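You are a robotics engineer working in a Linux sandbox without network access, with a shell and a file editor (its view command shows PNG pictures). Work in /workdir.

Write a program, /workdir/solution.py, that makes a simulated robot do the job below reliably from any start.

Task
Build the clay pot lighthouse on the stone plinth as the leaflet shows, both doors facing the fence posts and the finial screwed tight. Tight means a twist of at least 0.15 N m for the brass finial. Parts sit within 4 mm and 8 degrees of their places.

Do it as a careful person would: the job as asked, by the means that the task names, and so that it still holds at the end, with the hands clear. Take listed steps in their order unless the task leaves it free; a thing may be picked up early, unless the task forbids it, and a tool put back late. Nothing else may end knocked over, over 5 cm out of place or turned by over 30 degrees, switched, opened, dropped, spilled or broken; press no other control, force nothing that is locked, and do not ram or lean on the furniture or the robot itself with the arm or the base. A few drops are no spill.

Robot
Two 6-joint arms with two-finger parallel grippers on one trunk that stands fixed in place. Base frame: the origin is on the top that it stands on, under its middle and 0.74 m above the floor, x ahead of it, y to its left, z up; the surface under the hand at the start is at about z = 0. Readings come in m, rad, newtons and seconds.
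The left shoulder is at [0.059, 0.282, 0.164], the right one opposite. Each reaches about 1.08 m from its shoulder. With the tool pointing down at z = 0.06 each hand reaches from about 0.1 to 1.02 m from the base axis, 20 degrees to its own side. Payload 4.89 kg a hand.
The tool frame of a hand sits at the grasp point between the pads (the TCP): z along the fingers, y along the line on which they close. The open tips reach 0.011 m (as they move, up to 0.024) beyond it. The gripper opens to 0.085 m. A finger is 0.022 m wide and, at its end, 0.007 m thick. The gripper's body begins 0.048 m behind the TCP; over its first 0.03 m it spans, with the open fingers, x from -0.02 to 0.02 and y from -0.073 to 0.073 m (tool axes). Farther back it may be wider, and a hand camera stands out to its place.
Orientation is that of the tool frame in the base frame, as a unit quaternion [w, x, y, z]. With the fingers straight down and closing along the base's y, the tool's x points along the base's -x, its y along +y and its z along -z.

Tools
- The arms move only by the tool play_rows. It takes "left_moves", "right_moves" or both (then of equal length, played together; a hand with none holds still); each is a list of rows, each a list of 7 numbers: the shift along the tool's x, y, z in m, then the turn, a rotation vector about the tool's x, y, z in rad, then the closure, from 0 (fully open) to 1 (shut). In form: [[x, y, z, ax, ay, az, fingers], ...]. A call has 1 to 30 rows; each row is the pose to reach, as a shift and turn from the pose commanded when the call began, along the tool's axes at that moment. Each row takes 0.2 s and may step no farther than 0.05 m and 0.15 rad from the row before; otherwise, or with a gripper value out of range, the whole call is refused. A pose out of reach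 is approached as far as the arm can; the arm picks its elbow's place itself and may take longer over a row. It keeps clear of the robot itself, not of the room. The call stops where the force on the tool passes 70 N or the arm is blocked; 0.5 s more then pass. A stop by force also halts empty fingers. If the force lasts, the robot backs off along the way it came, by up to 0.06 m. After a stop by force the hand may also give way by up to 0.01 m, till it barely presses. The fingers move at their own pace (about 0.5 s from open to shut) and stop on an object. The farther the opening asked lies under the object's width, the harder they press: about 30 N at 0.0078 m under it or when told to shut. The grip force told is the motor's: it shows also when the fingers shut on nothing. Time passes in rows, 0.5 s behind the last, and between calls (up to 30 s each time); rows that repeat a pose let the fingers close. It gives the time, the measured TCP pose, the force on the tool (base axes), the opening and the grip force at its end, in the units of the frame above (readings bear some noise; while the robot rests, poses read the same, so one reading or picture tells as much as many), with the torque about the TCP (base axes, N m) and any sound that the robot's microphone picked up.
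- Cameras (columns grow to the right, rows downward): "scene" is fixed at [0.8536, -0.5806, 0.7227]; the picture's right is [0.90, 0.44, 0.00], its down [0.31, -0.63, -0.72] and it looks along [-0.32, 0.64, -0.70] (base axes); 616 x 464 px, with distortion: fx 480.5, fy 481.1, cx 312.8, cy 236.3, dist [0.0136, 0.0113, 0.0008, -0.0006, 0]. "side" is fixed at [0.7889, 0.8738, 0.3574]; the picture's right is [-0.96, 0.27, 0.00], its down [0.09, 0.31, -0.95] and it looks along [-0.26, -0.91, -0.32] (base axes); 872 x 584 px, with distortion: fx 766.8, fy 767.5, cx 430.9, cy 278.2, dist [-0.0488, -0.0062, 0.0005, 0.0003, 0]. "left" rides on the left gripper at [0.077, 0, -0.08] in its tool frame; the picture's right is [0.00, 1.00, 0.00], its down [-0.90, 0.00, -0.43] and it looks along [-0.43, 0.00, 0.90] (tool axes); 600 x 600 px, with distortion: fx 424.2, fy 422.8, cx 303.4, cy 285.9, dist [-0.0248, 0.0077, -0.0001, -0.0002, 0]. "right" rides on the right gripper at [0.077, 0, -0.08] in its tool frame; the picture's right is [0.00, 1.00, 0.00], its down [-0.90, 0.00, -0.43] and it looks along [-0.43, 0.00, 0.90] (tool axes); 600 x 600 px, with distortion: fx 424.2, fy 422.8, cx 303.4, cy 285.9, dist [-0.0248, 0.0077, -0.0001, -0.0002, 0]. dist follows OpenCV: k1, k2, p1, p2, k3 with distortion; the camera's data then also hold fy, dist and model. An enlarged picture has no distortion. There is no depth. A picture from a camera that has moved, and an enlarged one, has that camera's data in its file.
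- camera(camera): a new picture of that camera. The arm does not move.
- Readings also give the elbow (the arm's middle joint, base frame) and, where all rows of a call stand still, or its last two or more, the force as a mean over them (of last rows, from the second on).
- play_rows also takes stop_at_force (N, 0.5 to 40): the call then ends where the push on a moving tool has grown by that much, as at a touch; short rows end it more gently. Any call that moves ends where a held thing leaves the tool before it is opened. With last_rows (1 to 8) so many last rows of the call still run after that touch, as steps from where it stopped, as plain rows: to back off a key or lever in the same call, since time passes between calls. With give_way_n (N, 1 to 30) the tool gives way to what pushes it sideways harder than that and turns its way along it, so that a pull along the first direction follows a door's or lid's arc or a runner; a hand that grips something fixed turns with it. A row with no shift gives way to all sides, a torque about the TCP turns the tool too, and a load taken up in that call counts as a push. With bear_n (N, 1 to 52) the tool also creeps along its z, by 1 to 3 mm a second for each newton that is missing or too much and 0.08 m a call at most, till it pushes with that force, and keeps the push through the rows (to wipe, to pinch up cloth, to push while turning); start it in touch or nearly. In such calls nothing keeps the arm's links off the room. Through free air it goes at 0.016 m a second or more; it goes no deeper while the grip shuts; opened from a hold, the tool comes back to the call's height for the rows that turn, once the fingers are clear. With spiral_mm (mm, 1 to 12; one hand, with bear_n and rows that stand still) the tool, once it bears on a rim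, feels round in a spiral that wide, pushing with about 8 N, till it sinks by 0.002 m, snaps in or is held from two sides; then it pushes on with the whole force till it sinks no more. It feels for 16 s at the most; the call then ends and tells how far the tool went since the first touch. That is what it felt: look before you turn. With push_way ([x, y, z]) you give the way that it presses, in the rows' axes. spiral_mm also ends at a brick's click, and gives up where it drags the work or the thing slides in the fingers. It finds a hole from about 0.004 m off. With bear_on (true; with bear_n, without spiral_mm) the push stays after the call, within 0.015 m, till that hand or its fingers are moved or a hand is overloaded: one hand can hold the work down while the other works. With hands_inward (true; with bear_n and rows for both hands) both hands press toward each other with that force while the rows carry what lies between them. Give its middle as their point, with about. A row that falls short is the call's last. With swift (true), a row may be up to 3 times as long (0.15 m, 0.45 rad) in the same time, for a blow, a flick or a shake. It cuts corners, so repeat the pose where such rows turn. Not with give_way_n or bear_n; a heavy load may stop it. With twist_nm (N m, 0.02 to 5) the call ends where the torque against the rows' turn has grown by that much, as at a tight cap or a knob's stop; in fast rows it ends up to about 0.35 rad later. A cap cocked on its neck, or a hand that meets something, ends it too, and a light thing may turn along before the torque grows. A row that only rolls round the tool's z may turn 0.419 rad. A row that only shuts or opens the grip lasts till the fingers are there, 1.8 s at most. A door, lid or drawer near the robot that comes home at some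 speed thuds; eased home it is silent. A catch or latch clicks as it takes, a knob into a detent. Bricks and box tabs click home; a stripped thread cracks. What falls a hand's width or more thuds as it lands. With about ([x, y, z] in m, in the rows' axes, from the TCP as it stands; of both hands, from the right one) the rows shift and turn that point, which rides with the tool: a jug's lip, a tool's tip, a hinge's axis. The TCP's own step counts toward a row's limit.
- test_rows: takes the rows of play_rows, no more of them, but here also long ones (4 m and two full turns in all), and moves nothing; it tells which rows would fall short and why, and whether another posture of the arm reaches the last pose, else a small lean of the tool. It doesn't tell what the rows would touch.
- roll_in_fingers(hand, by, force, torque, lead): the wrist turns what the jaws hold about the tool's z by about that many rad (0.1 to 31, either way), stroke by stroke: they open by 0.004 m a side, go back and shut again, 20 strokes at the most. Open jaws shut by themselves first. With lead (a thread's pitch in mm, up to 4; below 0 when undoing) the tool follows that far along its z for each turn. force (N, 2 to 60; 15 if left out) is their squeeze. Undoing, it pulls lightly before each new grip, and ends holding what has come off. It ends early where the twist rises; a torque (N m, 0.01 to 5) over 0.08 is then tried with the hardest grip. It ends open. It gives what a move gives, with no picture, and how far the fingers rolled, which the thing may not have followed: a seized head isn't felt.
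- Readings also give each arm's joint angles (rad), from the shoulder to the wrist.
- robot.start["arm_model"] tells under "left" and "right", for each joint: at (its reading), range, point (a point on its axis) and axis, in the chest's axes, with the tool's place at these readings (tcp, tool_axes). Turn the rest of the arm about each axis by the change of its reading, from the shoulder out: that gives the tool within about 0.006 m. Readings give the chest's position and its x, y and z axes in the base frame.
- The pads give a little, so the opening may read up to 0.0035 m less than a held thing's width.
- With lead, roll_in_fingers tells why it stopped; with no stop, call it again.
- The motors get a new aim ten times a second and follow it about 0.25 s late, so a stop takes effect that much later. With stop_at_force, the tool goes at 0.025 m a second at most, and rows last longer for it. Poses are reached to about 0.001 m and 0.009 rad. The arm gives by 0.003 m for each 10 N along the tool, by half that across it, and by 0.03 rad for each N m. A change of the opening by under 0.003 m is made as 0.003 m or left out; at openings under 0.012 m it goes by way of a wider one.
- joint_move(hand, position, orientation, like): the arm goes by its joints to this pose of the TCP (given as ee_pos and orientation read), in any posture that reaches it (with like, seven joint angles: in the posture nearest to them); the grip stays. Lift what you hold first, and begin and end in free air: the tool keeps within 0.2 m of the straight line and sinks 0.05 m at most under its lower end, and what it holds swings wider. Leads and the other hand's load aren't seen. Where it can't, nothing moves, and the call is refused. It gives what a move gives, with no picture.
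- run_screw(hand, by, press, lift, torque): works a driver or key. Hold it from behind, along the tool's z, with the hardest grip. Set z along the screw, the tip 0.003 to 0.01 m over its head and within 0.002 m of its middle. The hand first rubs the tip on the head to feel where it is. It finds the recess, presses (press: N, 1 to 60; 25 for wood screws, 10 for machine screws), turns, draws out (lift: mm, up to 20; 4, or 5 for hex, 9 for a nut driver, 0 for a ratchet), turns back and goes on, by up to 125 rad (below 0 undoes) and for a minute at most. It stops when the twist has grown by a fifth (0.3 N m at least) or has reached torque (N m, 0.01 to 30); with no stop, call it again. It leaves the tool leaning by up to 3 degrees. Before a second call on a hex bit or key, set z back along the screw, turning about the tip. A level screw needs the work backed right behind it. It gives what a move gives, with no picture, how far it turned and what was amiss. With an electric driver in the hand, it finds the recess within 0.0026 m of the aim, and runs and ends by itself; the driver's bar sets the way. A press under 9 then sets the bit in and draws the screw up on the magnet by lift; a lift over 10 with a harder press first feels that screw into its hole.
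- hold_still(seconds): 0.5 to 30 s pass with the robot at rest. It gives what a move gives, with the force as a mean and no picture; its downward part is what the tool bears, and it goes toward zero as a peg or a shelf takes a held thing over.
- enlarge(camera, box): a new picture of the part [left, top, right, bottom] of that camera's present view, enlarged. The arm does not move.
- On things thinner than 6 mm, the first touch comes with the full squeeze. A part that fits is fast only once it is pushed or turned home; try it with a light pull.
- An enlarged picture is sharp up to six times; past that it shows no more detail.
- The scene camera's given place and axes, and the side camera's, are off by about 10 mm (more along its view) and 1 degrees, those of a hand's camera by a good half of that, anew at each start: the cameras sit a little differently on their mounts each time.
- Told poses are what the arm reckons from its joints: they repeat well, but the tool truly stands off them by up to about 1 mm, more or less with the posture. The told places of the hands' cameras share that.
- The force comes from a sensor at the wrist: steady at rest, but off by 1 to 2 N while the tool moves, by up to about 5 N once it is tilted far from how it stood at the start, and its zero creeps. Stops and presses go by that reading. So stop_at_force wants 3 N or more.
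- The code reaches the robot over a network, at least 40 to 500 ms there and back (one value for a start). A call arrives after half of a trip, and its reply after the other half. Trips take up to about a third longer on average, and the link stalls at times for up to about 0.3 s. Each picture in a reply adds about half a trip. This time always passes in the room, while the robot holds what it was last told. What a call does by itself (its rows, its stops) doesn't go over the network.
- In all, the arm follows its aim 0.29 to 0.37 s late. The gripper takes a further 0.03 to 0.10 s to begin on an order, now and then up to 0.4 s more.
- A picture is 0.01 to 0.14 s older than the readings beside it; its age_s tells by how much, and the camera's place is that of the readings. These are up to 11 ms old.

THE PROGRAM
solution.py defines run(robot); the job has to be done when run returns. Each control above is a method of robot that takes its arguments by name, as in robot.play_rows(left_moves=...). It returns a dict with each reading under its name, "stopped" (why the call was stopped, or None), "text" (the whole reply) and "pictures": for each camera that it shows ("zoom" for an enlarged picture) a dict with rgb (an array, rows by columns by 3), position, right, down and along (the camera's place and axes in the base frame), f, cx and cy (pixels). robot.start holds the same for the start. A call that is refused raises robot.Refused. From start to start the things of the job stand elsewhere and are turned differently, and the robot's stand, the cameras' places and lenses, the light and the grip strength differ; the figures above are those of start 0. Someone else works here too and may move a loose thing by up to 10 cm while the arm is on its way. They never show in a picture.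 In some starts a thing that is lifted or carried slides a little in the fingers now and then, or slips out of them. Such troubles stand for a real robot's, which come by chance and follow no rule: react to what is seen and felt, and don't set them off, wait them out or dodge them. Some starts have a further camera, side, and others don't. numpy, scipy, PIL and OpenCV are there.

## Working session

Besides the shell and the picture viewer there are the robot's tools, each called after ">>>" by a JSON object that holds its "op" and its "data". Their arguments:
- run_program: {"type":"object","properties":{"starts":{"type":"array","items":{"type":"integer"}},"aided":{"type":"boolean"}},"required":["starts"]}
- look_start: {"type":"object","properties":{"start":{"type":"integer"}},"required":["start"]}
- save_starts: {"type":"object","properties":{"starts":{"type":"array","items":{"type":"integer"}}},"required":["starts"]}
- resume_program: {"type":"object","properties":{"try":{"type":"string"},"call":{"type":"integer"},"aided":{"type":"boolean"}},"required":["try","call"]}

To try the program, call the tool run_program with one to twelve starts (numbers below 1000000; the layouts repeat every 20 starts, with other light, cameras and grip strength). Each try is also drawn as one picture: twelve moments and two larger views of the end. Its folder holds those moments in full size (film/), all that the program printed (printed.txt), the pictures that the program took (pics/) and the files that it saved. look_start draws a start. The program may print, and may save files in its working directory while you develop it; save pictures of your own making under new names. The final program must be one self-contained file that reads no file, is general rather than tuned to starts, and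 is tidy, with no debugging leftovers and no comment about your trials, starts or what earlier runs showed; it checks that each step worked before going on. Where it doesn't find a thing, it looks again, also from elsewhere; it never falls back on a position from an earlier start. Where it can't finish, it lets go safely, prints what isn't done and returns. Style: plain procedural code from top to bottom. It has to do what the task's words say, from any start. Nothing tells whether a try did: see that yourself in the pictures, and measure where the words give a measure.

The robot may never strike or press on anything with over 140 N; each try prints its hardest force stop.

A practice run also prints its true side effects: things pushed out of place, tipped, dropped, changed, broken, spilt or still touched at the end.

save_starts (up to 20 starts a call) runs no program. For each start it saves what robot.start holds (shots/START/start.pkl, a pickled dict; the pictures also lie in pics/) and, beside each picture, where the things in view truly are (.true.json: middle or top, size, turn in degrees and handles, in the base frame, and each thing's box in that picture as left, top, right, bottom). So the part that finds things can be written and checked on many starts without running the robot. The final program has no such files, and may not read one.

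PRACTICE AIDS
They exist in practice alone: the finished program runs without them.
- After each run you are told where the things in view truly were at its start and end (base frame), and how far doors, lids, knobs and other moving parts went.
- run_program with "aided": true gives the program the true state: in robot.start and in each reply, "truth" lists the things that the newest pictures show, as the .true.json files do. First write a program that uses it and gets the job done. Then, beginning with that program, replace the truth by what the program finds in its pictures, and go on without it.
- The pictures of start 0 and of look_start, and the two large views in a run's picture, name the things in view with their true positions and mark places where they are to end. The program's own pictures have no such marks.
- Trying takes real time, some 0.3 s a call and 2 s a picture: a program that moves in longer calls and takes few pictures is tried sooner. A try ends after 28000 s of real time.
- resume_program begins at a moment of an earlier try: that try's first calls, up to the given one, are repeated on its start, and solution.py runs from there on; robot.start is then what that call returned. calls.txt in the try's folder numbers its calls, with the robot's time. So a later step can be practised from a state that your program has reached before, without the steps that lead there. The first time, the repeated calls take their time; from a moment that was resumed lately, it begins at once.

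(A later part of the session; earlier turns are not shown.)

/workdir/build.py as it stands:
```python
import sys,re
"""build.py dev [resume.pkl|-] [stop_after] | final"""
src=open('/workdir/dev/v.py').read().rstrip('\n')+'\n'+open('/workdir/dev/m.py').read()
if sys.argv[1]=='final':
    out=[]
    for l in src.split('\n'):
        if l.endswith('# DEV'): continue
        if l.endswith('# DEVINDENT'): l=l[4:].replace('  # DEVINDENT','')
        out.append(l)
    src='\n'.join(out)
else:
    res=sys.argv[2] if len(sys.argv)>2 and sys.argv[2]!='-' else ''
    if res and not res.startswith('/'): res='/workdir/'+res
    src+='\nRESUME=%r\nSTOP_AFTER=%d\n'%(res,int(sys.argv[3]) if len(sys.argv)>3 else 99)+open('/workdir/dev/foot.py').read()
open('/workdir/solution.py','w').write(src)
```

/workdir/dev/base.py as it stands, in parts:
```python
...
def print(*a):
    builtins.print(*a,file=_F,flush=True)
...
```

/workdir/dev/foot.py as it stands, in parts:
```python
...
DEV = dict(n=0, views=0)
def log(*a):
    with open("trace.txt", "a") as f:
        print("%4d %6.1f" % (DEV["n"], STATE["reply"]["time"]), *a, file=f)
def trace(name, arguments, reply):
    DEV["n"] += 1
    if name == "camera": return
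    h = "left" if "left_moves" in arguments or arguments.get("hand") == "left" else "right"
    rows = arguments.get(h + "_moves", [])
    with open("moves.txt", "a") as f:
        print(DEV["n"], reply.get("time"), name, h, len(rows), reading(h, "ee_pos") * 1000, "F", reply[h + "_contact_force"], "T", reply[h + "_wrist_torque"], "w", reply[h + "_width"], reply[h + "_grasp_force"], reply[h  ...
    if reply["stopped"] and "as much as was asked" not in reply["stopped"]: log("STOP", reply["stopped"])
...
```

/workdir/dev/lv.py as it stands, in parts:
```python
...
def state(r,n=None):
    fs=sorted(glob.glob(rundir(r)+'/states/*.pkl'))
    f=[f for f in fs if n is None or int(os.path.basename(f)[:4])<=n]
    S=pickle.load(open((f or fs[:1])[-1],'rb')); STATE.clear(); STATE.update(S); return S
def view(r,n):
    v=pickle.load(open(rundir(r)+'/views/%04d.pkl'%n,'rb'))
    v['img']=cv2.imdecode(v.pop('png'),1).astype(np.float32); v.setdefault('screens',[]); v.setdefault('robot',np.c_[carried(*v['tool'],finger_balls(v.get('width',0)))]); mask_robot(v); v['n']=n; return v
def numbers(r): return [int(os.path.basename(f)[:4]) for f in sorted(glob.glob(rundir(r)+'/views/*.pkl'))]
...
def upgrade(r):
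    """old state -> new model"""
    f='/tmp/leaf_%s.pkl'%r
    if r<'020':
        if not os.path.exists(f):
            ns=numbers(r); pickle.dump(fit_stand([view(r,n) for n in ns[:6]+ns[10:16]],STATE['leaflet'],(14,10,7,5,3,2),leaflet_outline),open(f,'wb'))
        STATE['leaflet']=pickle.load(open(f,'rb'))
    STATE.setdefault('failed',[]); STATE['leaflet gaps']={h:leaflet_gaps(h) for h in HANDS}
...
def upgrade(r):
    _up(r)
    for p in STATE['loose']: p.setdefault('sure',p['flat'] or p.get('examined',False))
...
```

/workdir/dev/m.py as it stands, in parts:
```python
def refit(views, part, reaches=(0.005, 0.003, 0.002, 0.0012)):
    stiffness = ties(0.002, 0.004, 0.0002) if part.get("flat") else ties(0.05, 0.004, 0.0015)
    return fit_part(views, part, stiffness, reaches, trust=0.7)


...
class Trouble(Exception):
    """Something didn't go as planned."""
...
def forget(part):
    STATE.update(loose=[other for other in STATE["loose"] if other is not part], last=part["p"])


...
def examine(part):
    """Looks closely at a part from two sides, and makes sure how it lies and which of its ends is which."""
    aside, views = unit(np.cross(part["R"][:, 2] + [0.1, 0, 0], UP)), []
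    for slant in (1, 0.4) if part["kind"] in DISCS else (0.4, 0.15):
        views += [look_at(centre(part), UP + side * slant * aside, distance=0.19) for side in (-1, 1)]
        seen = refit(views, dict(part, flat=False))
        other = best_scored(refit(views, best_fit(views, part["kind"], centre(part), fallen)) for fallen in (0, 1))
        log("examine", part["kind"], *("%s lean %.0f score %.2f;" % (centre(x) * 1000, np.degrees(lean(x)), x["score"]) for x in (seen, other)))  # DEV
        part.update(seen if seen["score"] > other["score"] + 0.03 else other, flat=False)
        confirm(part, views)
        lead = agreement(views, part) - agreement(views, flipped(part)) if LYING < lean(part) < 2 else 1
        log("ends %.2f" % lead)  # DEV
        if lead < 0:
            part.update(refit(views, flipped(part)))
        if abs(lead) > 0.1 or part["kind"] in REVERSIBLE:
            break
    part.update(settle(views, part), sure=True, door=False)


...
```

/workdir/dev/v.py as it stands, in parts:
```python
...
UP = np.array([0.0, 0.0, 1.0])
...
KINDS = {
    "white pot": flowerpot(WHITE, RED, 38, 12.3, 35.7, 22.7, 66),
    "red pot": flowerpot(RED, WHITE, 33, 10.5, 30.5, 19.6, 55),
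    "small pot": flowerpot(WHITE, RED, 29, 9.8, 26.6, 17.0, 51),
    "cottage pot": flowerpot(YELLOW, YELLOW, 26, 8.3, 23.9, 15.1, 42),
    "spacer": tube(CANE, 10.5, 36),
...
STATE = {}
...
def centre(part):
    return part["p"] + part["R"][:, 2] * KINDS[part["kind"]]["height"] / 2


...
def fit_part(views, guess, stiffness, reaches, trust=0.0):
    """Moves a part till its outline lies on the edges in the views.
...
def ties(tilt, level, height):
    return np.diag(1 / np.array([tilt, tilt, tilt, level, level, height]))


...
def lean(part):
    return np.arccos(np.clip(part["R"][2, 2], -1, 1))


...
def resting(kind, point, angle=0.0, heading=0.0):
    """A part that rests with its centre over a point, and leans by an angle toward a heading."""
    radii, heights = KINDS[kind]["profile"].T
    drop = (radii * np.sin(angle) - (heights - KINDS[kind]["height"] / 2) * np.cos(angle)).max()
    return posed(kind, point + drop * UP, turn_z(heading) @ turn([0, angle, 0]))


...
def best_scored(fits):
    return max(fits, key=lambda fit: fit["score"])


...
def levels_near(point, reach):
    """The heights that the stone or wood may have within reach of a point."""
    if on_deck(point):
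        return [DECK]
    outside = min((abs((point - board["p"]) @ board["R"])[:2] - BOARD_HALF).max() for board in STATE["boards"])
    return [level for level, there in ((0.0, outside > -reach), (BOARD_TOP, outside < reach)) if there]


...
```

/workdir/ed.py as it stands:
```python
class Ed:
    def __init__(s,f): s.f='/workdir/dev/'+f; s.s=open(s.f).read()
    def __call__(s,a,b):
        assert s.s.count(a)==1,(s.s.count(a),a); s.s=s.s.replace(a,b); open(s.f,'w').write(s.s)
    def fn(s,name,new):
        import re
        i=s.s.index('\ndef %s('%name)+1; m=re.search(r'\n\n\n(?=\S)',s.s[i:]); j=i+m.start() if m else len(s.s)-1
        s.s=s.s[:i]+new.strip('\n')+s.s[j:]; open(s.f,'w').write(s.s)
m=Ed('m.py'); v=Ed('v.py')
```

```bash
cd /workdir; awk '$1>=290' runs/028_start87/trace.txt | grep -v -E "watch|seat |track" | cut -c1-200 | head -90
```

```text
 290  487.2 thread [0. 0. 0.] [ 0.3  0.  -5.5] [0.  0.1 0.3]
 293  491.8 seated [0.5 0.3 0.5] [-0.5 -0.3  1.9]
 298  496.2 placed lantern roof [0.2 0.4 0.3] lean 0.1 score 0.87
 299  496.2 plan finial cost 7.8 left tilt -25 roll 120 yaw 0 [479.5 414.7   9.1] [544. 300.   9.]
 301  502.3 confirm finial [ 0.5 -0.7 -0. ] lean 0.0 score 0.90
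 303  504.9 confirm finial [ 0.2 -0.  -0.1] lean 0.0 score 0.95
 305  507.6 confirm finial [-0.1  0.2 -0.3] lean 0.0 score 0.96
 307  510.1 gripped 24.0 24.0
 311  513.9 held tight [-0.2  0.2  0.2] [-0.1 -0.   0. ] 0.94 y 0.17
 311  513.9 held loose [-0.5  0.2  0.7] [-0.7 -0.1  0.3] 0.97 y 0.23
 316  522.6 seated [ 0.2 -0.2 -0.5] [ 0.1 -0.1  1.5]
 320  527.1 confirm finial [-0.2 -0.8 -0. ] lean 0.0 score 0.94
 321  527.1 plan finial cost 2.1 left tilt 0 roll 240 yaw -15 [543.8 299.2   9. ] [430.4 122.8 215.9]
 324  537.1 confirm finial [ 0.4  1.4 -0. ] lean 0.0 score 0.74
 326  539.0 confirm finial [ 0.   0.  -0.1] lean 0.0 score 0.75
 328  541.9 confirm finial [ 0.1 -0.1 -0.1] lean 0.0 score 0.83
 330  544.4 gripped 24.0 24.0
 333  547.9 STOP stopped in row 5 (left hand): the held thing left the tool; the commanded pose is now the measured one
 334  549.6 TROUBLE the finial slipped out of the fingers
 344  565.9 found finial [549.6 295.3  21. ] lean 0.0 score 0.86 True False
 351  582.2 examine finial [549.9 295.4  19.3] lean 1 score 0.91; [550.1 295.4  19. ] lean 0 score 0.92;
 351  582.2 confirm finial [-0. -0. -0.] lean 0.3 score 0.91
 351  582.2 ends 1.00
 351  582.2 plan finial cost 3.1 left tilt 0 roll 240 yaw -15 [550.  295.5   8.7] [430.4 122.8 215.9]
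 354  591.5 confirm finial [ 0.2  0.4 -0. ] lean 0.0 score 0.71
 356  593.4 confirm finial [ 0.1  0.  -0.1] lean 0.0 score 0.75
 358  596.3 confirm finial [ 0.   0.  -0.1] lean 0.1 score 0.81
 360  599.0 gripped 24.0 24.0
 364  604.4 held tight [-0.2  0.3  0. ] [-0.1 -0.4 -0. ] 0.94 y 0.35
 364  604.4 held loose [-0.2  0.3  0. ] [-0.4 -1.3 -0. ] 0.94 y 0.35
 368  609.7 thread True [ 0.7  0.1 -1.3] [ 1.1 -0.2  0. ]
 369  611.2 thread True [ 0.5  0.3 -2.2] [0.4 0.4 0.8]
 371  674.8 screw None 16.581 2.2 0.25
 372  735.4 screw None 13.003 -0.3 0.25
 373  747.1 STOP the twist at the wrist rose to the torque asked for
 373  747.1 screw the twist at the wrist rose to the torque asked for 0.0 -0.1 0.25
 378  751.3 placed finial [ 0.   0.3 -0. ] lean 0.4 score 0.86
 379  751.3 plan cottage pot cost 1.8 left tilt 40 roll 345 yaw 0 [385.8 -66.1   9.3] [439.9  29.2  22. ]
 381  755.8 confirm cottage pot [0.4 0.4 0. ] lean 0.0 score 0.98
 383  757.6 confirm cottage pot [ 0.2 -0.2  0.4] lean 0.1 score 0.94
 385  760.3 confirm cottage pot [-0.1  0.   0.7] lean 0.1 score 0.97
 386  761.6 door 1.0 True
 387  763.7 gripped 43.2 46.7
 391  768.7 held tight [ 0.6  0.1 -0.3] [-0.1 -0.1 -0.1] 0.96 y 0.10
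 391  768.7 held loose [ 0.8  0.1 -0.5] [-0.1 -0.1 -0.1] 0.96 y 0.07
 395  775.9 thread [0. 0. 0.] [ 0.1 -0.1 -5.8] [-0.2  0.   0.2]
 398  779.6 seated [-0.   0.4  2.1] [-0.3 -0.3  1.2]
 403  784.1 placed cottage pot [-0.6 -0.   0.6] lean 0.9 score 0.96
 403  784.1 door error -1.0
 404  784.1 plan cottage roof cost 8.3 left tilt -35 roll 60 yaw 15 [696.6 293.6   0.2] [440.2  29.6  64. ]
 406  791.4 confirm cottage roof [-0.5 -1.3 -0. ] lean 0.0 score 1.00
 408  793.3 confirm cottage roof [ 0.1 -0.  -0.2] lean 0.1 score 0.99
 410  796.2 confirm cottage roof [ 0.2  0.3 -0.5] lean 0.2 score 0.94
 412  799.3 gripped 48.0 47.6
 413  800.8 STOP stopped in row 4 (left hand): the held thing left the tool; the commanded pose is now the measured one
 414  802.5 TROUBLE the cottage roof slipped out of the fingers
 425  823.1 found cottage roof [697.4 297.2  12. ] lean 0.0 score 0.99 True False
 431  835.4 examine cottage roof [697.7 296.8  11.2] lean 1 score 0.99; [697.7 296.8  11.2] lean 1 score 0.99;
 431  835.4 confirm cottage roof [ 0. -0.  0.] lean 1.1 score 0.99
 431  835.4 ends 1.00
 431  835.4 plan cottage roof cost 10.3 left tilt 35 roll 240 yaw 105 [697.7 296.6  -0.3] [440.2  29.6  64. ]
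 434  846.2 confirm cottage roof [0.4 0.4 0.1] lean 0.0 score 1.00
 436  848.1 confirm cottage roof [-0.   0.6  0.5] lean 0.1 score 0.99
 438  850.8 confirm cottage roof [0.1 0.2 0.7] lean 0.0 score 0.91
 440  853.9 gripped 47.4 47.6
 443  857.7 STOP stopped in row 5 (left hand): the held thing left the tool; the commanded pose is now the measured one
 444  859.3 TROUBLE the cottage roof slipped out of the fingers
 454  874.9 found cottage roof [684.7 292.1  12.1] lean 0.0 score 0.95 True False
 461  889.2 examine cottage roof [684.9 291.7  11.3] lean 1 score 1.00; [685.  292.1  -5. ] lean 179 score 1.00;
 461  889.2 confirm cottage roof [-0.  -0.1  0.1] lean 178.9 score 1.00
 461  889.2 ends 1.00
 461  889.2 TROUBLE there is no room to take the cottage roof
 463  889.2 TROUBLE there is no room to take the cottage roof
 465  889.2 TROUBLE there is no room to take the cottage roof
 467  889.2 TROUBLE there is no room to take the cottage roof
 469  889.2 TROUBLE there is no room to take the cottage roof
 471  889.2 TROUBLE there is no room to take the cottage roof
 473  889.2 TROUBLE there is no room to take the cottage roof
 475  889.2 TROUBLE there is no room to take the cottage roof
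 477  889.2 TROUBLE there is no room to take the cottage roof
 479  889.2 TROUBLE there is no room to take the cottage roof
 481  889.2 TROUBLE there is no room to take the cottage roof
 483  889.2 TROUBLE there is no room to take the cottage roof
 485  889.2 TROUBLE there is no room to take the cottage roof
```

```bash
cd /workdir && for f in runs/01[789]_*/trace.txt runs/02[58]_*/trace.txt; do awk -v f=${f:5:11} '/ plan /{p=$0} /gripped/{g=$4" "$5} /slipped/{print f, substr(p,13,70), g, $1}' $f; done; echo; cat runs/01[789]_*/trace.txt runs/02[58]_*/trace.txt | grep " plan " | sed -E 's/.*plan (.*) cost.* tilt (-?[0-9]+) .*/\1 \2/' | sort | uniq -c | awk '{printf "%s; ", $0}' | tr -s ' '
```

```text
019_start21 plan cottage pot cost 2.4 right tilt 0 roll 135 yaw 0 [ 566.  -211.1   40.6 43.0 322
019_start38 plan cottage roof cost 5.7 left tilt 35 roll 270 yaw 75 [533.4 565.    47.9 47.6 339
019_start44 plan small pot cost 2.0 right tilt 60 roll 75 yaw 255 [ 645.3 -137.9   46.8 48.3 206
019_start44 plan lantern roof cost 2.0 left tilt 0 roll 15 yaw 0 [453.3 178.1   9. 40.4 42.0 332
019_start44 plan lantern roof cost 3.1 left tilt 0 roll 15 yaw 0 [416.1 276.1   9. 40.8 42.0 359
019_start44 plan lantern roof cost 3.4 left tilt 20 roll 0 yaw 0 [414.9 207.4  21. 40.8 42.0 388
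019_start44 plan lantern roof cost 4.2 right tilt 20 roll 0 yaw 0 [413.2 202.7  21 40.8 42.0 454
025_start60 plan bead cost 3.9 left tilt 0 roll 240 yaw -15 [471.9 302.5   9. ] [4 28.0 27.8 249
025_start67 plan bead cost 4.3 left tilt 0 roll 240 yaw -15 [480.3 354.9   9. ] [4 28.0 27.8 257
025_start68 plan white pot cost 2.6 right tilt 60 roll 0 yaw 0 [ 285.4 -284.9   -0 58.7 60.2 80
025_start70 plan cottage roof cost 2.6 left tilt 0 roll 30 yaw 0 [570.3 236.8   9. 46.3 47.6 396
025_start71 plan post cost 2.4 left tilt 20 roll 30 yaw 0 [529.3 369.3   0. ] [513 13.4 14.0 423
025_start79 plan post cost 2.5 left tilt -20 roll 120 yaw 0 [565.7 440.2   0.1] [5 13.9 14.0 672
028_start86 plan small pot cost 1.9 right tilt 60 roll 315 yaw 30 [614.7 -24.    0 47.9 48.3 203
028_start86 plan cottage roof cost 2.2 right tilt 0 roll 30 yaw 0 [640.  102.5   0 46.2 47.6 389
028_start87 plan finial cost 2.1 left tilt 0 roll 240 yaw -15 [543.8 299.2   9. ]  24.0 24.0 334
028_start87 plan cottage roof cost 8.3 left tilt -35 roll 60 yaw 15 [696.6 293.6   48.0 47.6 414
028_start87 plan cottage roof cost 10.3 left tilt 35 roll 240 yaw 105 [697.7 296.6 47.4 47.6 444
028_start96 plan small pot cost 1.9 right tilt 60 roll 330 yaw 15 [ 613.9 -205.2   47.3 48.3 214

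 37 bead 0; 13 bead 20; 1 cottage pot -20; 19 cottage pot 0; 22 cottage pot 40; 9 cottage pot 60; 2 cottage roof -20; 6 cottage roof -35; 33 cottage roof 0; 5 cottage roof 20; 3 cottage roof 35; 3 finial -25; 51 finial 0; 9 lantern roof -20; 2 lantern roof -35; 40 lantern roof 0; 4 lantern roof 20; 2 lantern roof 35; 67 post -20; 11 post -50; 2 post -90; 21 post 0; 59 post 20; 18 post 40; 10 post 60; 4 post 70; 1 post 90; 13 red pot 60; 36 red pot 68; 4 saucer -20; 41 saucer 0; 3 saucer 20; 14 small pot 40; 39 small pot 60; 32 spacer 40; 60 spacer 60; 5 spacer 65; 12 white pot 0; 5 white pot 20; 31 white pot 60; 19 white pot 68; 
```

```bash
cd /workdir && for f in runs/01[789]_*/trace.txt runs/02[58]_*/trace.txt; do awk -v f=${f:5:11} '/ plan /{p=($0 ~ /tilt -?35 /); q=substr($0,18,50)} p && /gripped|held loose|slipped/{print f, q, substr($0,13,90)}' $f; done; awk '$1>=411 && $1<=414 || $1>=439 && $1<=444' runs/028_start87/moves.txt | cut -c1-150;  awk '$1>=329 && $1<=334' runs/028_start87/moves.txt | cut -c1-150; awk '$1>=384 && $1<=389' runs/028_start86/moves.txt | cut -c1-150;  awk '$1>=198 && $1<=203' runs/028_start86/moves.txt | cut -c1-150
```

```text
017_start7/ cottage roof cost 6.2 left tilt -35 roll 60 yaw 15 gripped 48.0 47.6
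017_start7/ cottage roof cost 6.2 left tilt -35 roll 60 yaw 15 held loose [ 0.2 -0.1  0.1] [-0.2  0.3  0.2] 0.85 y -0.10
019_start35 lantern roof cost 8.7 left tilt -35 roll 90 yaw 0  gripped 41.6 42.0
019_start35 lantern roof cost 8.7 left tilt -35 roll 90 yaw 0  held loose [ 0.3  0.1 -0.5] [-0.3 -0.7  0.2] 0.84 y 0.12
019_start35 cottage roof cost 10.5 left tilt -35 roll 105 yaw  gripped 48.0 47.6
019_start35 cottage roof cost 10.5 left tilt -35 roll 105 yaw  held loose [ 0.3  0.  -0.3] [-0.2 -0.1  0.1] 0.87 y 0.01
019_start38 lantern roof cost 5.7 left tilt 35 roll 15 yaw 0 [ gripped 40.3 42.0
019_start38 lantern roof cost 5.7 left tilt 35 roll 15 yaw 0 [ held loose [ 0.4 -0.4  0. ] [0.2 0.  0.1] 1.00 y -0.33
019_start38 cottage roof cost 5.7 left tilt 35 roll 270 yaw 75 gripped 47.9 47.6
019_start38 cottage roof cost 5.7 left tilt 35 roll 270 yaw 75 TROUBLE the cottage roof slipped out of the fingers
019_start47 cottage roof cost 6.2 left tilt -35 roll 60 yaw 15 gripped 47.9 47.6
019_start47 cottage roof cost 6.2 left tilt -35 roll 60 yaw 15 held loose [ 0.5  0.2 -0.3] [-0.2  0.2  0.1] 0.87 y 0.18
025_start67 cottage roof cost 7.4 left tilt 35 roll 240 yaw 60 gripped 48.0 47.6
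025_start67 cottage roof cost 7.4 left tilt 35 roll 240 yaw 60 held loose [0.2 0.1 0.4] [-0.1 -1.8 -0.1] 1.00 y 0.09
025_start75 lantern roof cost 12.5 left tilt -35 roll 90 yaw 0 gripped 41.6 42.0
025_start75 lantern roof cost 12.5 left tilt -35 roll 90 yaw 0 held loose [-0.4  0.1 -0. ] [-0.2 -0.2  0.1] 0.84 y 0.16
025_start75 cottage roof cost 14.5 left tilt -35 roll 105 yaw  gripped 48.0 47.6
025_start75 cottage roof cost 14.5 left tilt -35 roll 105 yaw  held loose [-0.1 -0.  -0.2] [ 0.1  0.3 -0.1] 0.86 y -0.01
025_start78 lantern roof cost 6.3 left tilt 35 roll 15 yaw 0 [ gripped 40.7 42.0
025_start78 lantern roof cost 6.3 left tilt 35 roll 15 yaw 0 [ held loose [ 0.3  0.  -0.1] [0.1 0.  0. ] 0.97 y 0.03
025_start78 cottage roof cost 6.6 left tilt -35 roll 105 yaw - gripped 46.4 47.6
025_start78 cottage roof cost 6.6 left tilt -35 roll 105 yaw - held loose [ 0.  -0.1 -0. ] [ 0.2 -0.1 -0.1] 0.90 y -0.08
028_start87 cottage roof cost 8.3 left tilt -35 roll 60 yaw 15 gripped 48.0 47.6
028_start87 cottage roof cost 8.3 left tilt -35 roll 60 yaw 15 TROUBLE the cottage roof slipped out of the fingers
028_start87 cottage roof cost 10.3 left tilt 35 roll 240 yaw 1 gripped 47.4 47.6
028_start87 cottage roof cost 10.3 left tilt 35 roll 240 yaw 1 TROUBLE the cottage roof slipped out of the fingers
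411 797.4 play_rows left 1 [694.3 288.4  25.7] F [1.1, -0.1, 0.9] T [-0.03, 0.14, 0.08] w 0.0624 0.1 [0.201, 0.646, 0.0, 1.801, 2.663, 2.147, 1.189] N
412 799.3 play_rows left 1 [694.2 288.3  25.8] F [1.6, 1.0, 3.7] T [-0.12, 0.19, 0.1] w 0.048 42.6 [0.202, 0.646, 0.0, 1.803, 2.667, 2.15, 1.189] None
413 800.8 play_rows left 4 [693.7 288.2  75. ] F [1.0, 0.7, 1.5] T [-0.16, 0.15, 0.01] w 0.0013 3.2 [0.202, 0.557, 0.0, 1.785, 2.56, 2.149, 1.187] sto
414 802.5 hold_still right 0 [ 270.8 -289.2  561.1] F [1.4, 0.9, -0.5] T [-0.06, 0.2, 0.02] w 0.0851 0.1 [-0.014, -0.457, 0.0, 1.312, 0.859, 1.573, -1
439 852.0 play_rows left 1 [695.6 293.2  27.1] F [1.4, 0.1, 1.2] T [-0.09, 0.2, 0.1] w 0.0624 0.0 [0.192, 0.642, 0.0, 1.806, 2.674, 2.143, -1.969] Non
440 853.9 play_rows left 1 [695.7 292.9  27.6] F [0.9, 1.1, 4.3] T [-0.22, 0.16, 0.06] w 0.0474 42.6 [0.194, 0.642, 0.0, 1.805, 2.67, 2.145, -1.969] N
441 855.6 play_rows left 4 [695.9 292.9  76.5] F [1.1, 0.5, 0.5] T [-0.11, 0.16, 0.02] w 0.0474 42.4 [0.194, 0.555, 0.0, 1.784, 2.562, 2.145, -1.969] 
443 857.7 play_rows left 20 [691.  279.8 184.2] F [1.1, 0.8, 1.0] T [-0.16, 0.16, 0.03] w 0.0 34.8 [0.206, 0.401, 0.0, 1.662, 2.241, 2.119, -1.869] st
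444 859.3 hold_still right 0 [ 270.8 -289.2  561.1] F [1.4, 0.7, -0.6] T [-0.04, 0.19, 0.03] w 0.0851 0.2 [-0.014, -0.457, 0.0, 1.312, 0.859, 1.573, -
329 543.2 play_rows left 1 [544.3 300.6  35.2] F [0.1, -0.2, 1.0] T [0.02, 0.0, 0.01] w 0.0384 0.0 [-0.03, 0.29, 0.0, 2.126, 2.412, 1.574, -2.122] Non
330 544.4 play_rows left 1 [544.3 300.6  35.3] F [-0.2, -0.3, 1.2] T [-0.01, -0.01, 0.02] w 0.024 42.7 [-0.03, 0.29, 0.0, 2.126, 2.412, 1.573, -2.122]
331 546.0 play_rows left 4 [544.1 300.5  85.5] F [-0.1, -0.5, -0.2] T [0.07, -0.02, -0.01] w 0.024 43.4 [-0.028, 0.195, 0.0, 2.077, 2.267, 1.574, -2.1
333 547.9 play_rows left 13 [544.3 300.4 214.9] F [-0.4, -0.2, 0.9] T [0.02, -0.06, 0.0] w 0.0 31.1 [-0.028, 0.028, 0.0, 1.885, 1.911, 1.574, -2.122] 
334 549.6 hold_still right 0 [ 270.8 -289.2  561.1] F [1.1, 0.9, -0.5] T [-0.08, 0.16, 0.01] w 0.0851 0.1 [-0.014, -0.457, 0.0, 1.312, 0.859, 1.573, -
384 755.5 play_rows right 1 [639.8 103.   24.5] F [0.3, 0.7, -0.2] T [-0.11, 0.05, 0.01] w 0.0626 0.1 [0.56, 0.85, 0.0, 1.192, 2.046, 1.569, 0.038] No
385 757.3 play_rows right 1 [639.8 103.   24.4] F [0.2, 0.8, -0.1] T [-0.12, 0.05, 0.01] w 0.0462 35.3 [0.56, 0.85, 0.0, 1.194, 2.046, 1.569, 0.038] N
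386 758.9 play_rows right 4 [639.3 102.7  74.4] F [0.0, 0.8, -1.2] T [-0.12, 0.0, -0.01] w 0.0462 35.7 [0.56, 0.798, 0.0, 1.152, 1.951, 1.569, 0.038] 
388 764.2 play_rows right 20 [415.5 -68.8 118.9] F [0.2, 0.3, 0.5] T [-0.06, 0.04, 0.01] w 0.0 11.9 [0.508, 0.143, 0.0, 2.033, 2.171, 1.571, 0.101] st
389 765.9 hold_still right 0 [415.5 -68.8 119. ] F [0.1, 0.5, 0.7] T [-0.09, 0.02, 0.01] w 0.0 29.0 [0.508, 0.143, 0.0, 2.033, 2.171, 1.571, 0.101] No
198 357.3 play_rows right 8 [620.3 -30.6  41.9] F [1.3, -1.0, 0.1] T [-0.02, 0.03, -0.03] w 0.0626 0.1 [0.148, 0.888, 0.0, 1.211, 1.292, 0.803, 0.586]
200 358.7 play_rows right 1 [621.3 -29.9  42.1] F [1.2, -0.7, 0.2] T [-0.04, 0.02, -0.01] w 0.0626 0.1 [0.148, 0.89, 0.0, 1.206, 1.29, 0.803, 0.588] N
201 360.5 play_rows right 1 [621.  -30.   41.9] F [1.1, -0.7, 0.3] T [-0.05, -0.03, -0.02] w 0.0479 35.5 [0.148, 0.887, 0.0, 1.215, 1.299, 0.799, 0.59
202 362.1 play_rows right 4 [620.7 -30.2  92.3] F [0.2, -1.0, 0.2] T [0.0, -0.05, -0.14] w 0.0065 3.7 [0.148, 0.826, 0.0, 1.187, 1.215, 0.799, 0.595] 
203 363.9 hold_still right 0 [620.7 -30.2  92.2] F [0.1, -1.4, 0.2] T [0.01, -0.05, -0.17] w 0.0 28.9 [0.148, 0.826, 0.0, 1.187, 1.213, 0.799, 0.595] 
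```

```bash
cd /workdir && python3 - <<'EOF'
from ed import *
v('''def best_fit(views, kind, point, fallen):''','''def credit(part):
    """A fit's score, less where the part would reach into the wood or hover over it."""
    middle = centre(part)
    ground = middle[2] - centre(resting(part["kind"], 0 * UP, lean(part)))[2]
    levels = levels_near(middle, KINDS[part["kind"]]["radius"] + 0.015)
    return part["score"] - np.clip(25 * max(min(levels) - ground, ground - max(levels)) - 0.05, 0, 0.1)


def best_fit(views, kind, point, fallen):''')
v('''    best = best_scored(fit_part(views, part, ties(0.1, 0.01, 0.003), narrow) for part in tries)''','''    best = max((fit_part(views, part, ties(0.1, 0.01, 0.003), narrow) for part in tries), key=credit)''')
v('''                part = best_scored([part, best_fit(views, kind, point, True)])''','''                part = max([part, best_fit(views, kind, point, True)], key=credit)''')
m('''        seen = refit(views, dict(part, flat=False))
        other = best_scored(refit(views, best_fit(views, part["kind"], centre(part), fallen)) for fallen in (0, 1))
        log("examine", part["kind"], *("%s lean %.0f score %.2f;" % (centre(x) * 1000, np.degrees(lean(x)), x["score"]) for x in (seen, other)))  # DEV
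        part.update(seen if seen["score"] > other["score"] + 0.03 else other, flat=False)
''','''        guesses = [best_fit(views, part["kind"], centre(part), fallen) for fallen in (False, True)]
        fits = [refit(views, dict(guess, flat=False)) for guess in guesses + [part]]
        log("examine", part["kind"], *("%s lean %.0f score %.2f %.2f;" % (centre(x) * 1000, np.degrees(lean(x)), x["score"], credit(x)) for x in fits))  # DEV
        part.update(max(fits, key=credit))
''')
m('''        if plan["cost"] == np.inf:
            raise Trouble(f"there is no room to take''','''        if plan["cost"] == np.inf:
            forget(parts[0])
            raise Trouble(f"there is no room to take''')
EOF
python3 build.py dev; cat > /tmp/ex.py <<'EOF'
from dev.lv import *
import re,copy
class Done(Exception): pass
for r in sys.argv[1:]:
    r=r.replace('runs/','')
    L=open('runs/'+r+'/trace.txt').read().split('\n'); last=-99
    for l in L:
        mm=re.match(r' *(\d+) +\S+ examine (.*?) \[(.*?)\] lean (\d+)',l)
        if not mm: continue
        n=int(mm[1])
        if n-last<6: last=n; continue
        last=n
        state(r,n); upgrade(r); pos=np.array(mm[3].split(),float)/1000
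        ps=[p for p in STATE['loose'] if p['kind']==mm[2]]
        if not ps: continue
        part=min(ps,key=lambda p:np.linalg.norm(centre(p)-pos))
        ns=numbers(r); k=ns.index(n); it=iter(ns[k-1:k+3])
        M.look_at=lambda *a,**kw: view(r,next(it))
        out=[]; M.log=lambda *a: out.append(' '.join(map(str,a))) if a[0].startswith(('ex','ends')) else None
        try: examine(part); res='%s lean %.0f'%((centre(part)*1000).round(1),np.degrees(lean(part)))
        except Trouble as e: res=str(e)
        odd=lean(part)>0.05 or 'isn' in res
        if odd or '87' in r: print(r,n,mm[2],'=>',res,'|',re.sub(r'\[.*?\] ','',' '.join(out))[:200])
EOF
(python3 /tmp/ex.py runs/028_* runs/023* runs/024* > /tmp/fp1.txt 2>&1 & python3 /tmp/ex.py runs/025_* runs/02[1267]_* > /tmp/fp2.txt 2>&1; wait); cat /tmp/fp1.txt /tmp/fp2.txt | cut -c1-250
```

```text
028_start81 109 red pot => [ 642.8 -337.1   34.9] lean 13 | examine red pot lean 13 score 0.94 0.94; lean 106 score 0.19 0.19; lean 13 score 0.95 0.95; ends 1.00
028_start81 169 small pot => [ 643.4 -123.3   31.6] lean 10 | examine small pot lean 10 score 0.94 0.94; lean 98 score 0.25 0.25; lean 10 score 0.94 0.94; ends 1.00
028_start81 221 saucer => [464.9 147.8  15.8] lean 19 | examine saucer lean 19 score 0.91 0.91; lean 161 score 0.76 0.76; lean 19 score 0.91 0.91; ends 1.00
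028_start84 190 small pot => [ 647.6 -134.8   31.6] lean 9 | examine small pot lean 10 score 0.89 0.89; lean 106 score 0.31 0.31; lean 10 score 0.89 0.89; ends 1.00
028_start84 458 post => [660.6 149.1   5.7] lean 90 | examine post lean 31 score 0.41 0.41; lean 90 score 0.97 0.97; lean 90 score 0.97 0.97; ends 0.20
028_start85 166 small pot => [ 653.6 -288.8   32.1] lean 12 | examine small pot lean 12 score 0.94 0.94; lean 93 score 0.30 0.30; lean 12 score 0.93 0.93; ends 1.00
028_start85 311 cottage pot => [ 641.7 -368.6   27. ] lean 11 | examine cottage pot lean 11 score 0.92 0.92; lean 104 score 0.29 0.28; lean 11 score 0.95 0.95; ends 1.00
028_start86 50 white pot => [ 365.9 -363.7   39.7] lean 8 | examine white pot lean 8 score 0.82 0.82; lean 99 score 0.17 0.17; lean 8 score 0.81 0.81; ends 1.00
028_start86 479 post => [569.7 372.9   8.1] lean 90 | examine post lean 16 score 0.25 0.20; lean 90 score 0.89 0.89; lean 82 score 0.68 0.68; ends 0.15
028_start87 132 red pot => [653.4 -92.1  34. ] lean 11 | examine red pot lean 11 score 0.78 0.78; lean 95 score 0.26 0.26; lean 11 score 0.79 0.79; ends 1.00
028_start87 192 small pot => [ 590.2 -273.    30.7] lean 11 | examine small pot lean 11 score 0.86 0.86; lean 96 score 0.26 0.26; lean 11 score 0.84 0.84; ends 1.00
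028_start87 351 finial => [550.  295.4  20.7] lean 0 | examine finial lean 1 score 0.92 0.92; lean 84 score 0.70 0.60; lean 1 score 0.90 0.90; ends 1.00
028_start87 431 cottage roof => [697.7 296.6  11.8] lean 0 | examine cottage roof lean 1 score 0.99 0.99; lean 179 score 0.98 0.88; lean 1 score 0.99 0.99; ends 1.00
028_start87 461 cottage roof => [685.  291.6  11.8] lean 0 | examine cottage roof lean 1 score 1.00 1.00; lean 179 score 1.00 0.90; lean 179 score 1.00 0.90; ends 1.00
028_start88 49 white pot => [ 337.9 -304.9   38.6] lean 8 | examine white pot lean 8 score 0.85 0.85; lean 98 score 0.21 0.21; lean 8 score 0.83 0.83; ends 1.00
028_start88 310 cottage pot => [ 653.7 -215.1   25.7] lean 11 | examine cottage pot lean 11 score 0.96 0.96; lean 103 score 0.31 0.27; lean 11 score 0.96 0.96; ends 1.00
028_start88 450 post => [389.7 425.3   7.6] lean 90 | examine post lean 24 score 0.32 0.29; lean 90 score 0.95 0.95; lean 86 score 0.74 0.74; ends 0.22
028_start88 476 post => [508.2 252.3  17. ] lean 91 | examine post lean 23 score 0.31 0.29; lean 91 score 0.85 0.85; lean 91 score 0.86 0.86; ends 0.20
028_start88 501 post => [507.8 252.4  17.1] lean 91 | examine post lean 25 score 0.37 0.31; lean 91 score 0.92 0.92; lean 91 score 0.92 0.92; ends 0.22
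028_start89 159 small pot => [ 654.7 -313.1   31.7] lean 12 | examine small pot lean 12 score 0.94 0.94; lean 94 score 0.30 0.30; lean 12 score 0.94 0.94; ends 1.00
028_start89 244 lantern roof => [355.9 250.1  14.6] lean 20 | examine lantern roof lean 20 score 1.00 1.00; lean 160 score 0.76 0.76; lean 20 score 1.00 1.00; ends 1.00
028_start92 159 small pot => [ 614.4 -363.9   32.2] lean 11 | examine small pot lean 11 score 0.94 0.94; lean 100 score 0.22 0.22; lean 11 score 0.94 0.94; ends 1.00
028_start92 246 lantern roof => [641.2 194.   14.8] lean 22 | examine lantern roof lean 22 score 0.99 0.99; lean 159 score 0.75 0.75; lean 22 score 0.99 0.99; ends 1.00
028_start96 49 white pot => [ 340.1 -326.    39. ] lean 9 | examine white pot lean 9 score 0.85 0.85; lean 98 score 0.16 0.16; lean 9 score 0.86 0.86; ends 1.00
028_start96 143 red pot => [ 657.9 -316.4   33.8] lean 10 | examine red pot lean 10 score 0.87 0.87; lean 100 score 0.24 0.24; lean 10 score 0.87 0.87; ends 1.00
028_start96 270 saucer => [636.7 138.9  12.6] lean 13 | examine saucer lean 13 score 0.84 0.84; lean 167 score 0.74 0.74; lean 13 score 0.85 0.85; ends 1.00
028_start96 383 cottage pot => [ 493.6 -374.1   27.9] lean 15 | examine cottage pot lean 15 score 0.90 0.90; lean 95 score 0.25 0.24; lean 11 score 0.69 0.69; ends 1.00
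028_start99 342 cottage roof => [632.9 172.9  18.2] lean 15 | examine cottage roof lean 15 score 1.00 1.00; lean 155 score 0.60 0.52; lean 15 score 0.99 0.99; ends 1.00
028_start99 461 post => [677.1 235.8   6.3] lean 90 | examine post lean 28 score 0.41 0.41; lean 90 score 1.00 1.00; lean 91 score 1.00 1.00; ends 0.17
028_start99 487 post => [640.  111.6   6.5] lean 90 | examine post lean 23 score 0.43 0.43; lean 90 score 0.96 0.96; lean 90 score 0.96 0.96; ends 0.16
023_start44 384 lantern roof => [414.5 208.7  17.4] lean 180 | examine lantern roof lean 0 score 0.75 0.65; lean 180 score 1.00 1.00; lean 180 score 0.99 0.99; ends 1.00
024_start38 382 cottage roof => [351.3 541.6  18.2] lean 14 | examine cottage roof lean 14 score 0.83 0.83; lean 147 score 0.46 0.46; lean 14 score 0.82 0.82; ends 1.00
025_start63 50 white pot => [ 407.3 -365.7   41.1] lean 11 | examine white pot lean 11 score 0.80 0.80; lean 97 score 0.22 0.22; lean 11 score 0.80 0.80; ends 1.00
025_start63 173 small pot => [ 663.4 -366.7   32.1] lean 10 | examine small pot lean 10 score 0.97 0.97; lean 98 score 0.26 0.26; lean 10 score 0.98 0.98; ends 1.00
025_start64 171 small pot => [ 647.7 -135.3   31.1] lean 10 | examine small pot lean 10 score 0.94 0.94; lean 104 score 0.32 0.32; lean 10 score 0.95 0.95; ends 1.00
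025_start64 439 post => [661.  149.2   7.2] lean 90 | examine post lean 28 score 0.35 0.35; lean 90 score 1.00 1.00; lean 90 score 1.00 1.00; ends 0.22
025_start66 50 white pot => [ 365.6 -363.5   39.5] lean 8 | examine white pot lean 8 score 0.85 0.85; lean 105 score 0.24 0.24; lean 8 score 0.85 0.85; ends 1.00
025_start66 455 post => [570.3 372.8   7.7] lean 90 | examine post lean 23 score 0.33 0.33; lean 91 score 0.96 0.96; lean 91 score 0.95 0.95; ends 0.17
025_start67 130 red pot => [654.4 -91.8  35.1] lean 11 | examine red pot lean 11 score 0.90 0.90; lean 99 score 0.26 0.26; lean 11 score 0.90 0.90; ends 1.00
025_start67 190 small pot => [ 591.2 -272.9   32.5] lean 11 | examine small pot lean 10 score 0.95 0.95; lean 97 score 0.29 0.29; lean 11 score 0.97 0.97; ends 1.00
025_start67 452 post => [589.1 471.9   6.3] lean 90 | examine post lean 13 score 0.85 0.75; lean 90 score 0.99 0.99; lean 106 score 0.99 0.95; ends 0.19
025_start68 356 cottage pot => [ 653.9 -214.9   25.9] lean 11 | examine cottage pot lean 11 score 0.87 0.87; lean 98 score 0.32 0.22; lean 11 score 0.84 0.84; ends 1.00
025_start68 506 post => [389.6 424.7   7.2] lean 91 | examine post lean 25 score 0.41 0.41; lean 91 score 0.97 0.97; lean 85 score 0.68 0.68; ends 0.20
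025_start68 532 post => [591.4 444.5   6.7] lean 90 | examine post lean 17 score 0.67 0.57; lean 99 score 0.89 0.89; lean 90 score 0.91 0.91; ends 0.24
025_start74 160 small pot => [ 652.5 -321.8   32.9] lean 13 | examine small pot lean 13 score 0.92 0.92; lean 104 score 0.22 0.22; lean 13 score 0.91 0.91; ends 1.00
025_start75 160 small pot => [ 622.4 -258.9   32.4] lean 12 | examine small pot lean 12 score 0.95 0.95; lean 99 score 0.27 0.27; lean 12 score 0.95 0.95; ends 1.00
025_start78 192 saucer => [670.2 262.5  12.6] lean 11 | examine saucer lean 11 score 0.91 0.91; lean 169 score 0.75 0.75; lean 11 score 0.91 0.91; ends 1.00
025_start79 594 cottage roof => [632.  174.   17.5] lean 15 | examine cottage roof lean 15 score 0.97 0.97; lean 155 score 0.45 0.44; lean 15 score 0.98 0.98; ends 1.00
025_start79 716 post => [676.2 237.1   5.5] lean 90 | examine post lean 30 score 0.33 0.33; lean 90 score 1.00 1.00; lean 87 score 0.77 0.76; ends 0.23
025_start79 795 post => the post isn't where it was | examine post lean 0 score 0.00 0.00; lean 90 score 0.00 0.00; lean 90 score 0.00 0.00;
025_start79 833 post => the post isn't where it was | examine post lean 0 score 0.00 0.00; lean 90 score 0.00 0.00; lean 90 score 0.00 0.00;
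025_start79 874 post => the post isn't where it was | examine post lean 0 score 0.00 0.00; lean 90 score 0.00 0.00; lean 90 score 0.00 0.00;
025_start79 889 post => [676.9 237.3   5.8] lean 96 | examine post lean 0 score 0.00 0.00; lean 89 score 0.08 0.08; lean 90 score 0.51 0.51; ends -0.02 examine post lean 19 score 0.72 0.72; lean 96 score 0.78 0.76; lean 88 score 0.75 0.75; ends 0.04
025_start79 986 post => the post isn't where it was | examine post lean 12 score 0.51 0.51; lean 90 score 0.42 0.42; lean 89 score 0.93 0.93; ends 0.01 examine post lean 10 score 1.00 1.00; lean 105 score 0.92 0.92; lean 89 score 0.96 0.96;
025_start79 1002 post => the post isn't where it was | examine post lean 0 score 0.00 0.00; lean 90 score 0.00 0.00; lean 90 score 0.00 0.00;
025_start79 1042 post => the post isn't where it was | examine post lean 0 score 0.00 0.00; lean 90 score 0.00 0.00; lean 90 score 0.00 0.00;
025_start79 1082 post => the post isn't where it was | examine post lean 0 score 0.00 0.00; lean 90 score 0.17 0.17; lean 90 score 0.18 0.18;
025_start79 1122 post => the post isn't where it was | examine post lean 0 score 0.00 0.00; lean 90 score 0.00 0.00; lean 90 score 0.00 0.00;
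025_start79 1162 post => the post isn't where it was | examine post lean 0 score 0.00 0.00; lean 90 score 0.14 0.14; lean 90 score 0.17 0.17;
025_start79 1202 post => the post isn't where it was | examine post lean 0 score 0.00 0.00; lean 90 score 0.00 0.00; lean 90 score 0.00 0.00;
021_start59 450 post => [676.  237.    6.9] lean 90 | examine post lean 9 score 0.41 0.41; lean 90 score 1.00 1.00; lean 89 score 0.69 0.69; ends 0.19
022_start44 384 lantern roof => [414.4 208.5  17.4] lean 180 | examine lantern roof lean 0 score 0.75 0.65; lean 180 score 0.99 0.99; lean 180 score 0.99 0.99; ends 1.00
022_start44 429 lantern roof => [594.  -43.9   8.4] lean 180 | examine lantern roof lean 0 score 0.75 0.65; lean 180 score 1.00 1.00; lean 180 score 1.00 1.00; ends 1.00
022_start44 460 lantern roof => [619.9 -31.6   8.5] lean 180 | examine lantern roof lean 0 score 0.75 0.65; lean 180 score 1.00 1.00; lean 180 score 1.00 1.00; ends 1.00
022_start44 508 lantern roof => [ 523.3 -397.6    8.5] lean 180 | examine lantern roof lean 0 score 0.76 0.66; lean 180 score 0.99 0.99; lean 180 score 1.00 1.00; ends 1.00
022_start44 576 lantern roof => [ 491.8 -376.9    8.4] lean 180 | examine lantern roof lean 0 score 0.75 0.75; lean 180 score 1.00 1.00; lean 180 score 1.00 1.00; ends 1.00
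026_start68 506 post => [389.5 424.6   7.8] lean 91 | examine post lean 27 score 0.35 0.35; lean 91 score 0.75 0.75; lean 86 score 0.67 0.67; ends 0.20
026_start68 532 post => [507.2 252.   15.6] lean 90 | examine post lean 22 score 0.43 0.43; lean 90 score 0.86 0.86; lean 90 score 0.90 0.90; ends 0.13
027_start68 506 post => [389.5 424.8   7.3] lean 90 | examine post lean 26 score 0.41 0.41; lean 91 score 0.99 0.99; lean 85 score 0.71 0.71; ends 0.16
027_start68 532 post => [509.3 252.3  16.3] lean 91 | examine post lean 24 score 0.43 0.43; lean 91 score 0.87 0.87; lean 90 score 0.88 0.88; ends 0.11
027_start68 563 post => [592.4 347.3  16.2] lean 91 | examine post lean 27 score 0.50 0.50; lean 91 score 0.87 0.87; lean 91 score 0.81 0.81; ends 0.13
```

```bash
cd /workdir && grep -h " screw " runs/028_*/trace.txt | cut -c13-140 | sed 's/the twist at the wrist rose to the torque asked for/TQ/' | paste -sd' ' | fold -w 220; echo; grep " thread " runs/028_*/trace.txt | grep -v "\[0. 0. 0.\]" | grep -v -E "True|False" | cut -c6-150; echo; grep -h " placed " runs/028_*/trace.txt | awk '{if ($NF<0.68) print}' | cut -c1-120; echo; grep -h "door error" runs/028_*/trace.txt | awk '{printf "%s ",$NF}'; echo; grep " confirm " runs/028_*/trace.txt | awk '{if ($NF<0.62) print}' | cut -c6-130; grep -c WATCH runs/028_*/trace.txt; grep -h "^ *[0-9]* *[0-9.]* plinth" runs/028_*/trace.txt | awk '{print $NF}' | paste -sd' '
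```

```text
screw None 18.5 4.2 0.25 screw TQ 10.681 1.6 0.25 screw None 18.85 2.0 0.25 screw TQ 10.699 -0.2 0.25 screw None 18.326 3.4 0.25 screw TQ 11.17 0.7 0.25 screw None 17.279 2.4 0.25 screw TQ 11.606 -0.8 0.25 screw None 18.
85 3.5 0.25 screw TQ 10.734 0.7 0.25 screw None 16.581 2.2 0.25 screw None 13.003 -0.3 0.25 screw TQ 0.0 -0.1 0.25 screw None 19.722 2.2 0.25 screw TQ 10.158 -0.3 0.25 screw None 19.373 2.5 0.25 screw TQ 9.791 -0.1 0.25 
screw None 18.85 2.0 0.25 screw None 11.798 -0.8 0.25 screw TQ 0.0 0.4 0.21 screw None 17.279 4.1 0.25 screw TQ 11.641 1.0 0.25 screw None 19.199 2.2 0.25 screw TQ 10.21 0.1 0.25 screw None 16.581 2.2 0.25 screw TQ 12.65
4 -0.5 0.25

028_start96/trace.txt: 436  950.1 thread [1.5 0.2 0. ] [ 1.7  0.1 -1.3] [-0.8  0.4  1.3]
028_start96/trace.txt: 437  951.9 thread [1.5 0.2 0. ] [ 1.4  0.2 -1.6] [-0.9  0.3  0.9]
028_start96/trace.txt: 440  957.0 thread [0.2 1.5 0. ] [-0.1  1.8 -2.5] [-0.8  0.   0.8]
028_start96/trace.txt: 441  958.6 thread [0.2 1.5 0. ] [-0.1  1.1 -2.8] [-0.2  0.6  1.6]
028_start96/trace.txt: 444  963.7 thread [-1.3  0.7  0. ] [-1.   0.6 -5.5] [-0.6  0.1  0.1]
028_start97/trace.txt: 375  773.5 thread [1.5 0.2 0. ] [ 1.2  0.9 -2.2] [-0.1 -0.4  0.6]
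028_start97/trace.txt: 376  775.3 thread [1.5 0.2 0. ] [ 0.8  0.5 -2.7] [-0.7 -0.5  0.7]
028_start97/trace.txt: 379  780.1 thread [0.2 1.5 0. ] [ 0.5  0.8 -2.8] [ 0.1 -0.8  1.1]
028_start97/trace.txt: 380  781.8 thread [0.2 1.5 0. ] [ 0.3  0.4 -3.2] [ 0.1 -0.5  1.3]
028_start97/trace.txt: 383  786.6 thread [-1.3  0.7  0. ] [-0.9  0.2 -3.6] [ 0.8 -0.5  1.8]
028_start97/trace.txt: 384  788.2 thread [-1.3  0.7  0. ] [-1.3  0.4 -3.3] [ 1.  -0.5  1.9]
028_start97/trace.txt: 387  792.9 thread [-1.1 -1.1  0. ] [-0.4 -0.5 -5.1] [ 0.2 -0.6  0.9]
028_start99/trace.txt: 362  766.8 thread [1.5 0.2 0. ] [ 1.  -0.1 -2.9] [-0.7 -0.3  0.4]
028_start99/trace.txt: 363  768.4 thread [1.5 0.2 0. ] [ 0.9 -0.  -3. ] [-0.6 -0.4  0.4]
028_start99/trace.txt: 366  773.3 thread [0.2 1.5 0. ] [ 0.6  1.4 -2.3] [ 0.4 -0.9  1.1]
028_start99/trace.txt: 367  775.2 thread [0.2 1.5 0. ] [ 0.6  0.9 -3. ] [ 0.2 -0.2  1.6]
028_start99/trace.txt: 370  780.5 thread [-1.3  0.7  0. ] [-1.2  0.1 -3.6] [ 0.7 -0.5  0.8]
028_start99/trace.txt: 371  781.8 thread [-1.3  0.7  0. ] [-1.1  0.1 -6. ] [ 1.3 -0.8  0. ]

 427  824.5 placed post [0.2 0.2 0.1] lean 0.1 score 0.63
 452  863.4 placed post [ 0.1  0.1 -0.1] lean 0.3 score 0.58
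 411  737.2 placed post [-0.3 -0.6  0.1] lean 0.4 score 0.65
 435  766.9 placed post [ 0.3 -0.3  0.1] lean 0.1 score 0.56
  73  160.1 placed white pot [-0.9  1.4  0.6] lean 0.2 score 0.63
 452  858.9 placed post [-0.  -0.3  0.1] lean 0.1 score 0.57
 303  566.8 placed finial [-0.  -0.  -0.4] lean 0.2 score 0.59
 465  790.0 placed post [0.2 0.1 0. ] lean 0.2 score 0.65
 447  857.6 placed post [0.5 0.6 0.1] lean 0.4 score 0.61
 473  898.0 placed post [-0.1 -0.1 -0.1] lean 0.3 score 0.65
 503  946.5 placed post [-0.5  0.1  0.1] lean 0.1 score 0.67
 442  908.9 placed post [-0.6  0.4  0. ] lean 0.5 score 0.61
 451  824.2 placed post [ 0.2 -0.2 -0. ] lean 0.3 score 0.59
 300  658.9 placed finial [-0.1  0.6 -0.5] lean 0.3 score 0.61
 375  829.0 placed finial [ 0.4  0.5 -0.5] lean 0.3 score 0.66
 469  918.1 placed post [-0.2  0.3 -0. ] lean 0.2 score 0.54
 430  878.4 placed post [ 0.1 -0.  -0.1] lean 0.1 score 0.58

-1.0 -1.0 -1.0 -1.0 0.0 -1.0 0.0 0.0 -0.0 -1.0 0.0 -1.0 0.0 0.0 0.0 -2.1 0.0 -1.0 0.0 -2.0 -0.1 0.0 -0.0 -1.0 
028_start81/trace.txt: 172  313.8 confirm small pot [0.3 0.4 0. ] lean 10.2 score 0.04
028_start84/trace.txt:  83  184.5 confirm spacer [-1.2 -1.5 -0. ] lean 0.0 score 0.05
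028_start97/trace.txt:  50  115.0 confirm white pot [-0.4  0.2  0.2] lean 97.5 score 0.11
runs/028_start81/trace.txt:3
runs/028_start82/trace.txt:4
runs/028_start84/trace.txt:2
runs/028_start85/trace.txt:1
runs/028_start86/trace.txt:3
runs/028_start87/trace.txt:0
runs/028_start88/trace.txt:8
runs/028_start89/trace.txt:5
runs/028_start92/trace.txt:2
runs/028_start96/trace.txt:5
runs/028_start97/trace.txt:1
runs/028_start99/trace.txt:1
0.996758634791426 0.967391304347826 0.9908193097166393 0.9889108606654665 0.9960134374382703 0.9413877239693766 0.9875664089037024 0.9952392250947331 0.9891304347826086 0.9557188830297926 0.9948861581556823 0.9510869565217391 0.9956223275512457 0.9848282678133767 0.9422925453957008 0.9495867434281694 0.9932316703640897 0.9842304486740866 0.9889004091205804 0.953993508875694 0.9858089434387891 0.9565217391304348 0.9891304347826086 0.9464994462044991
```

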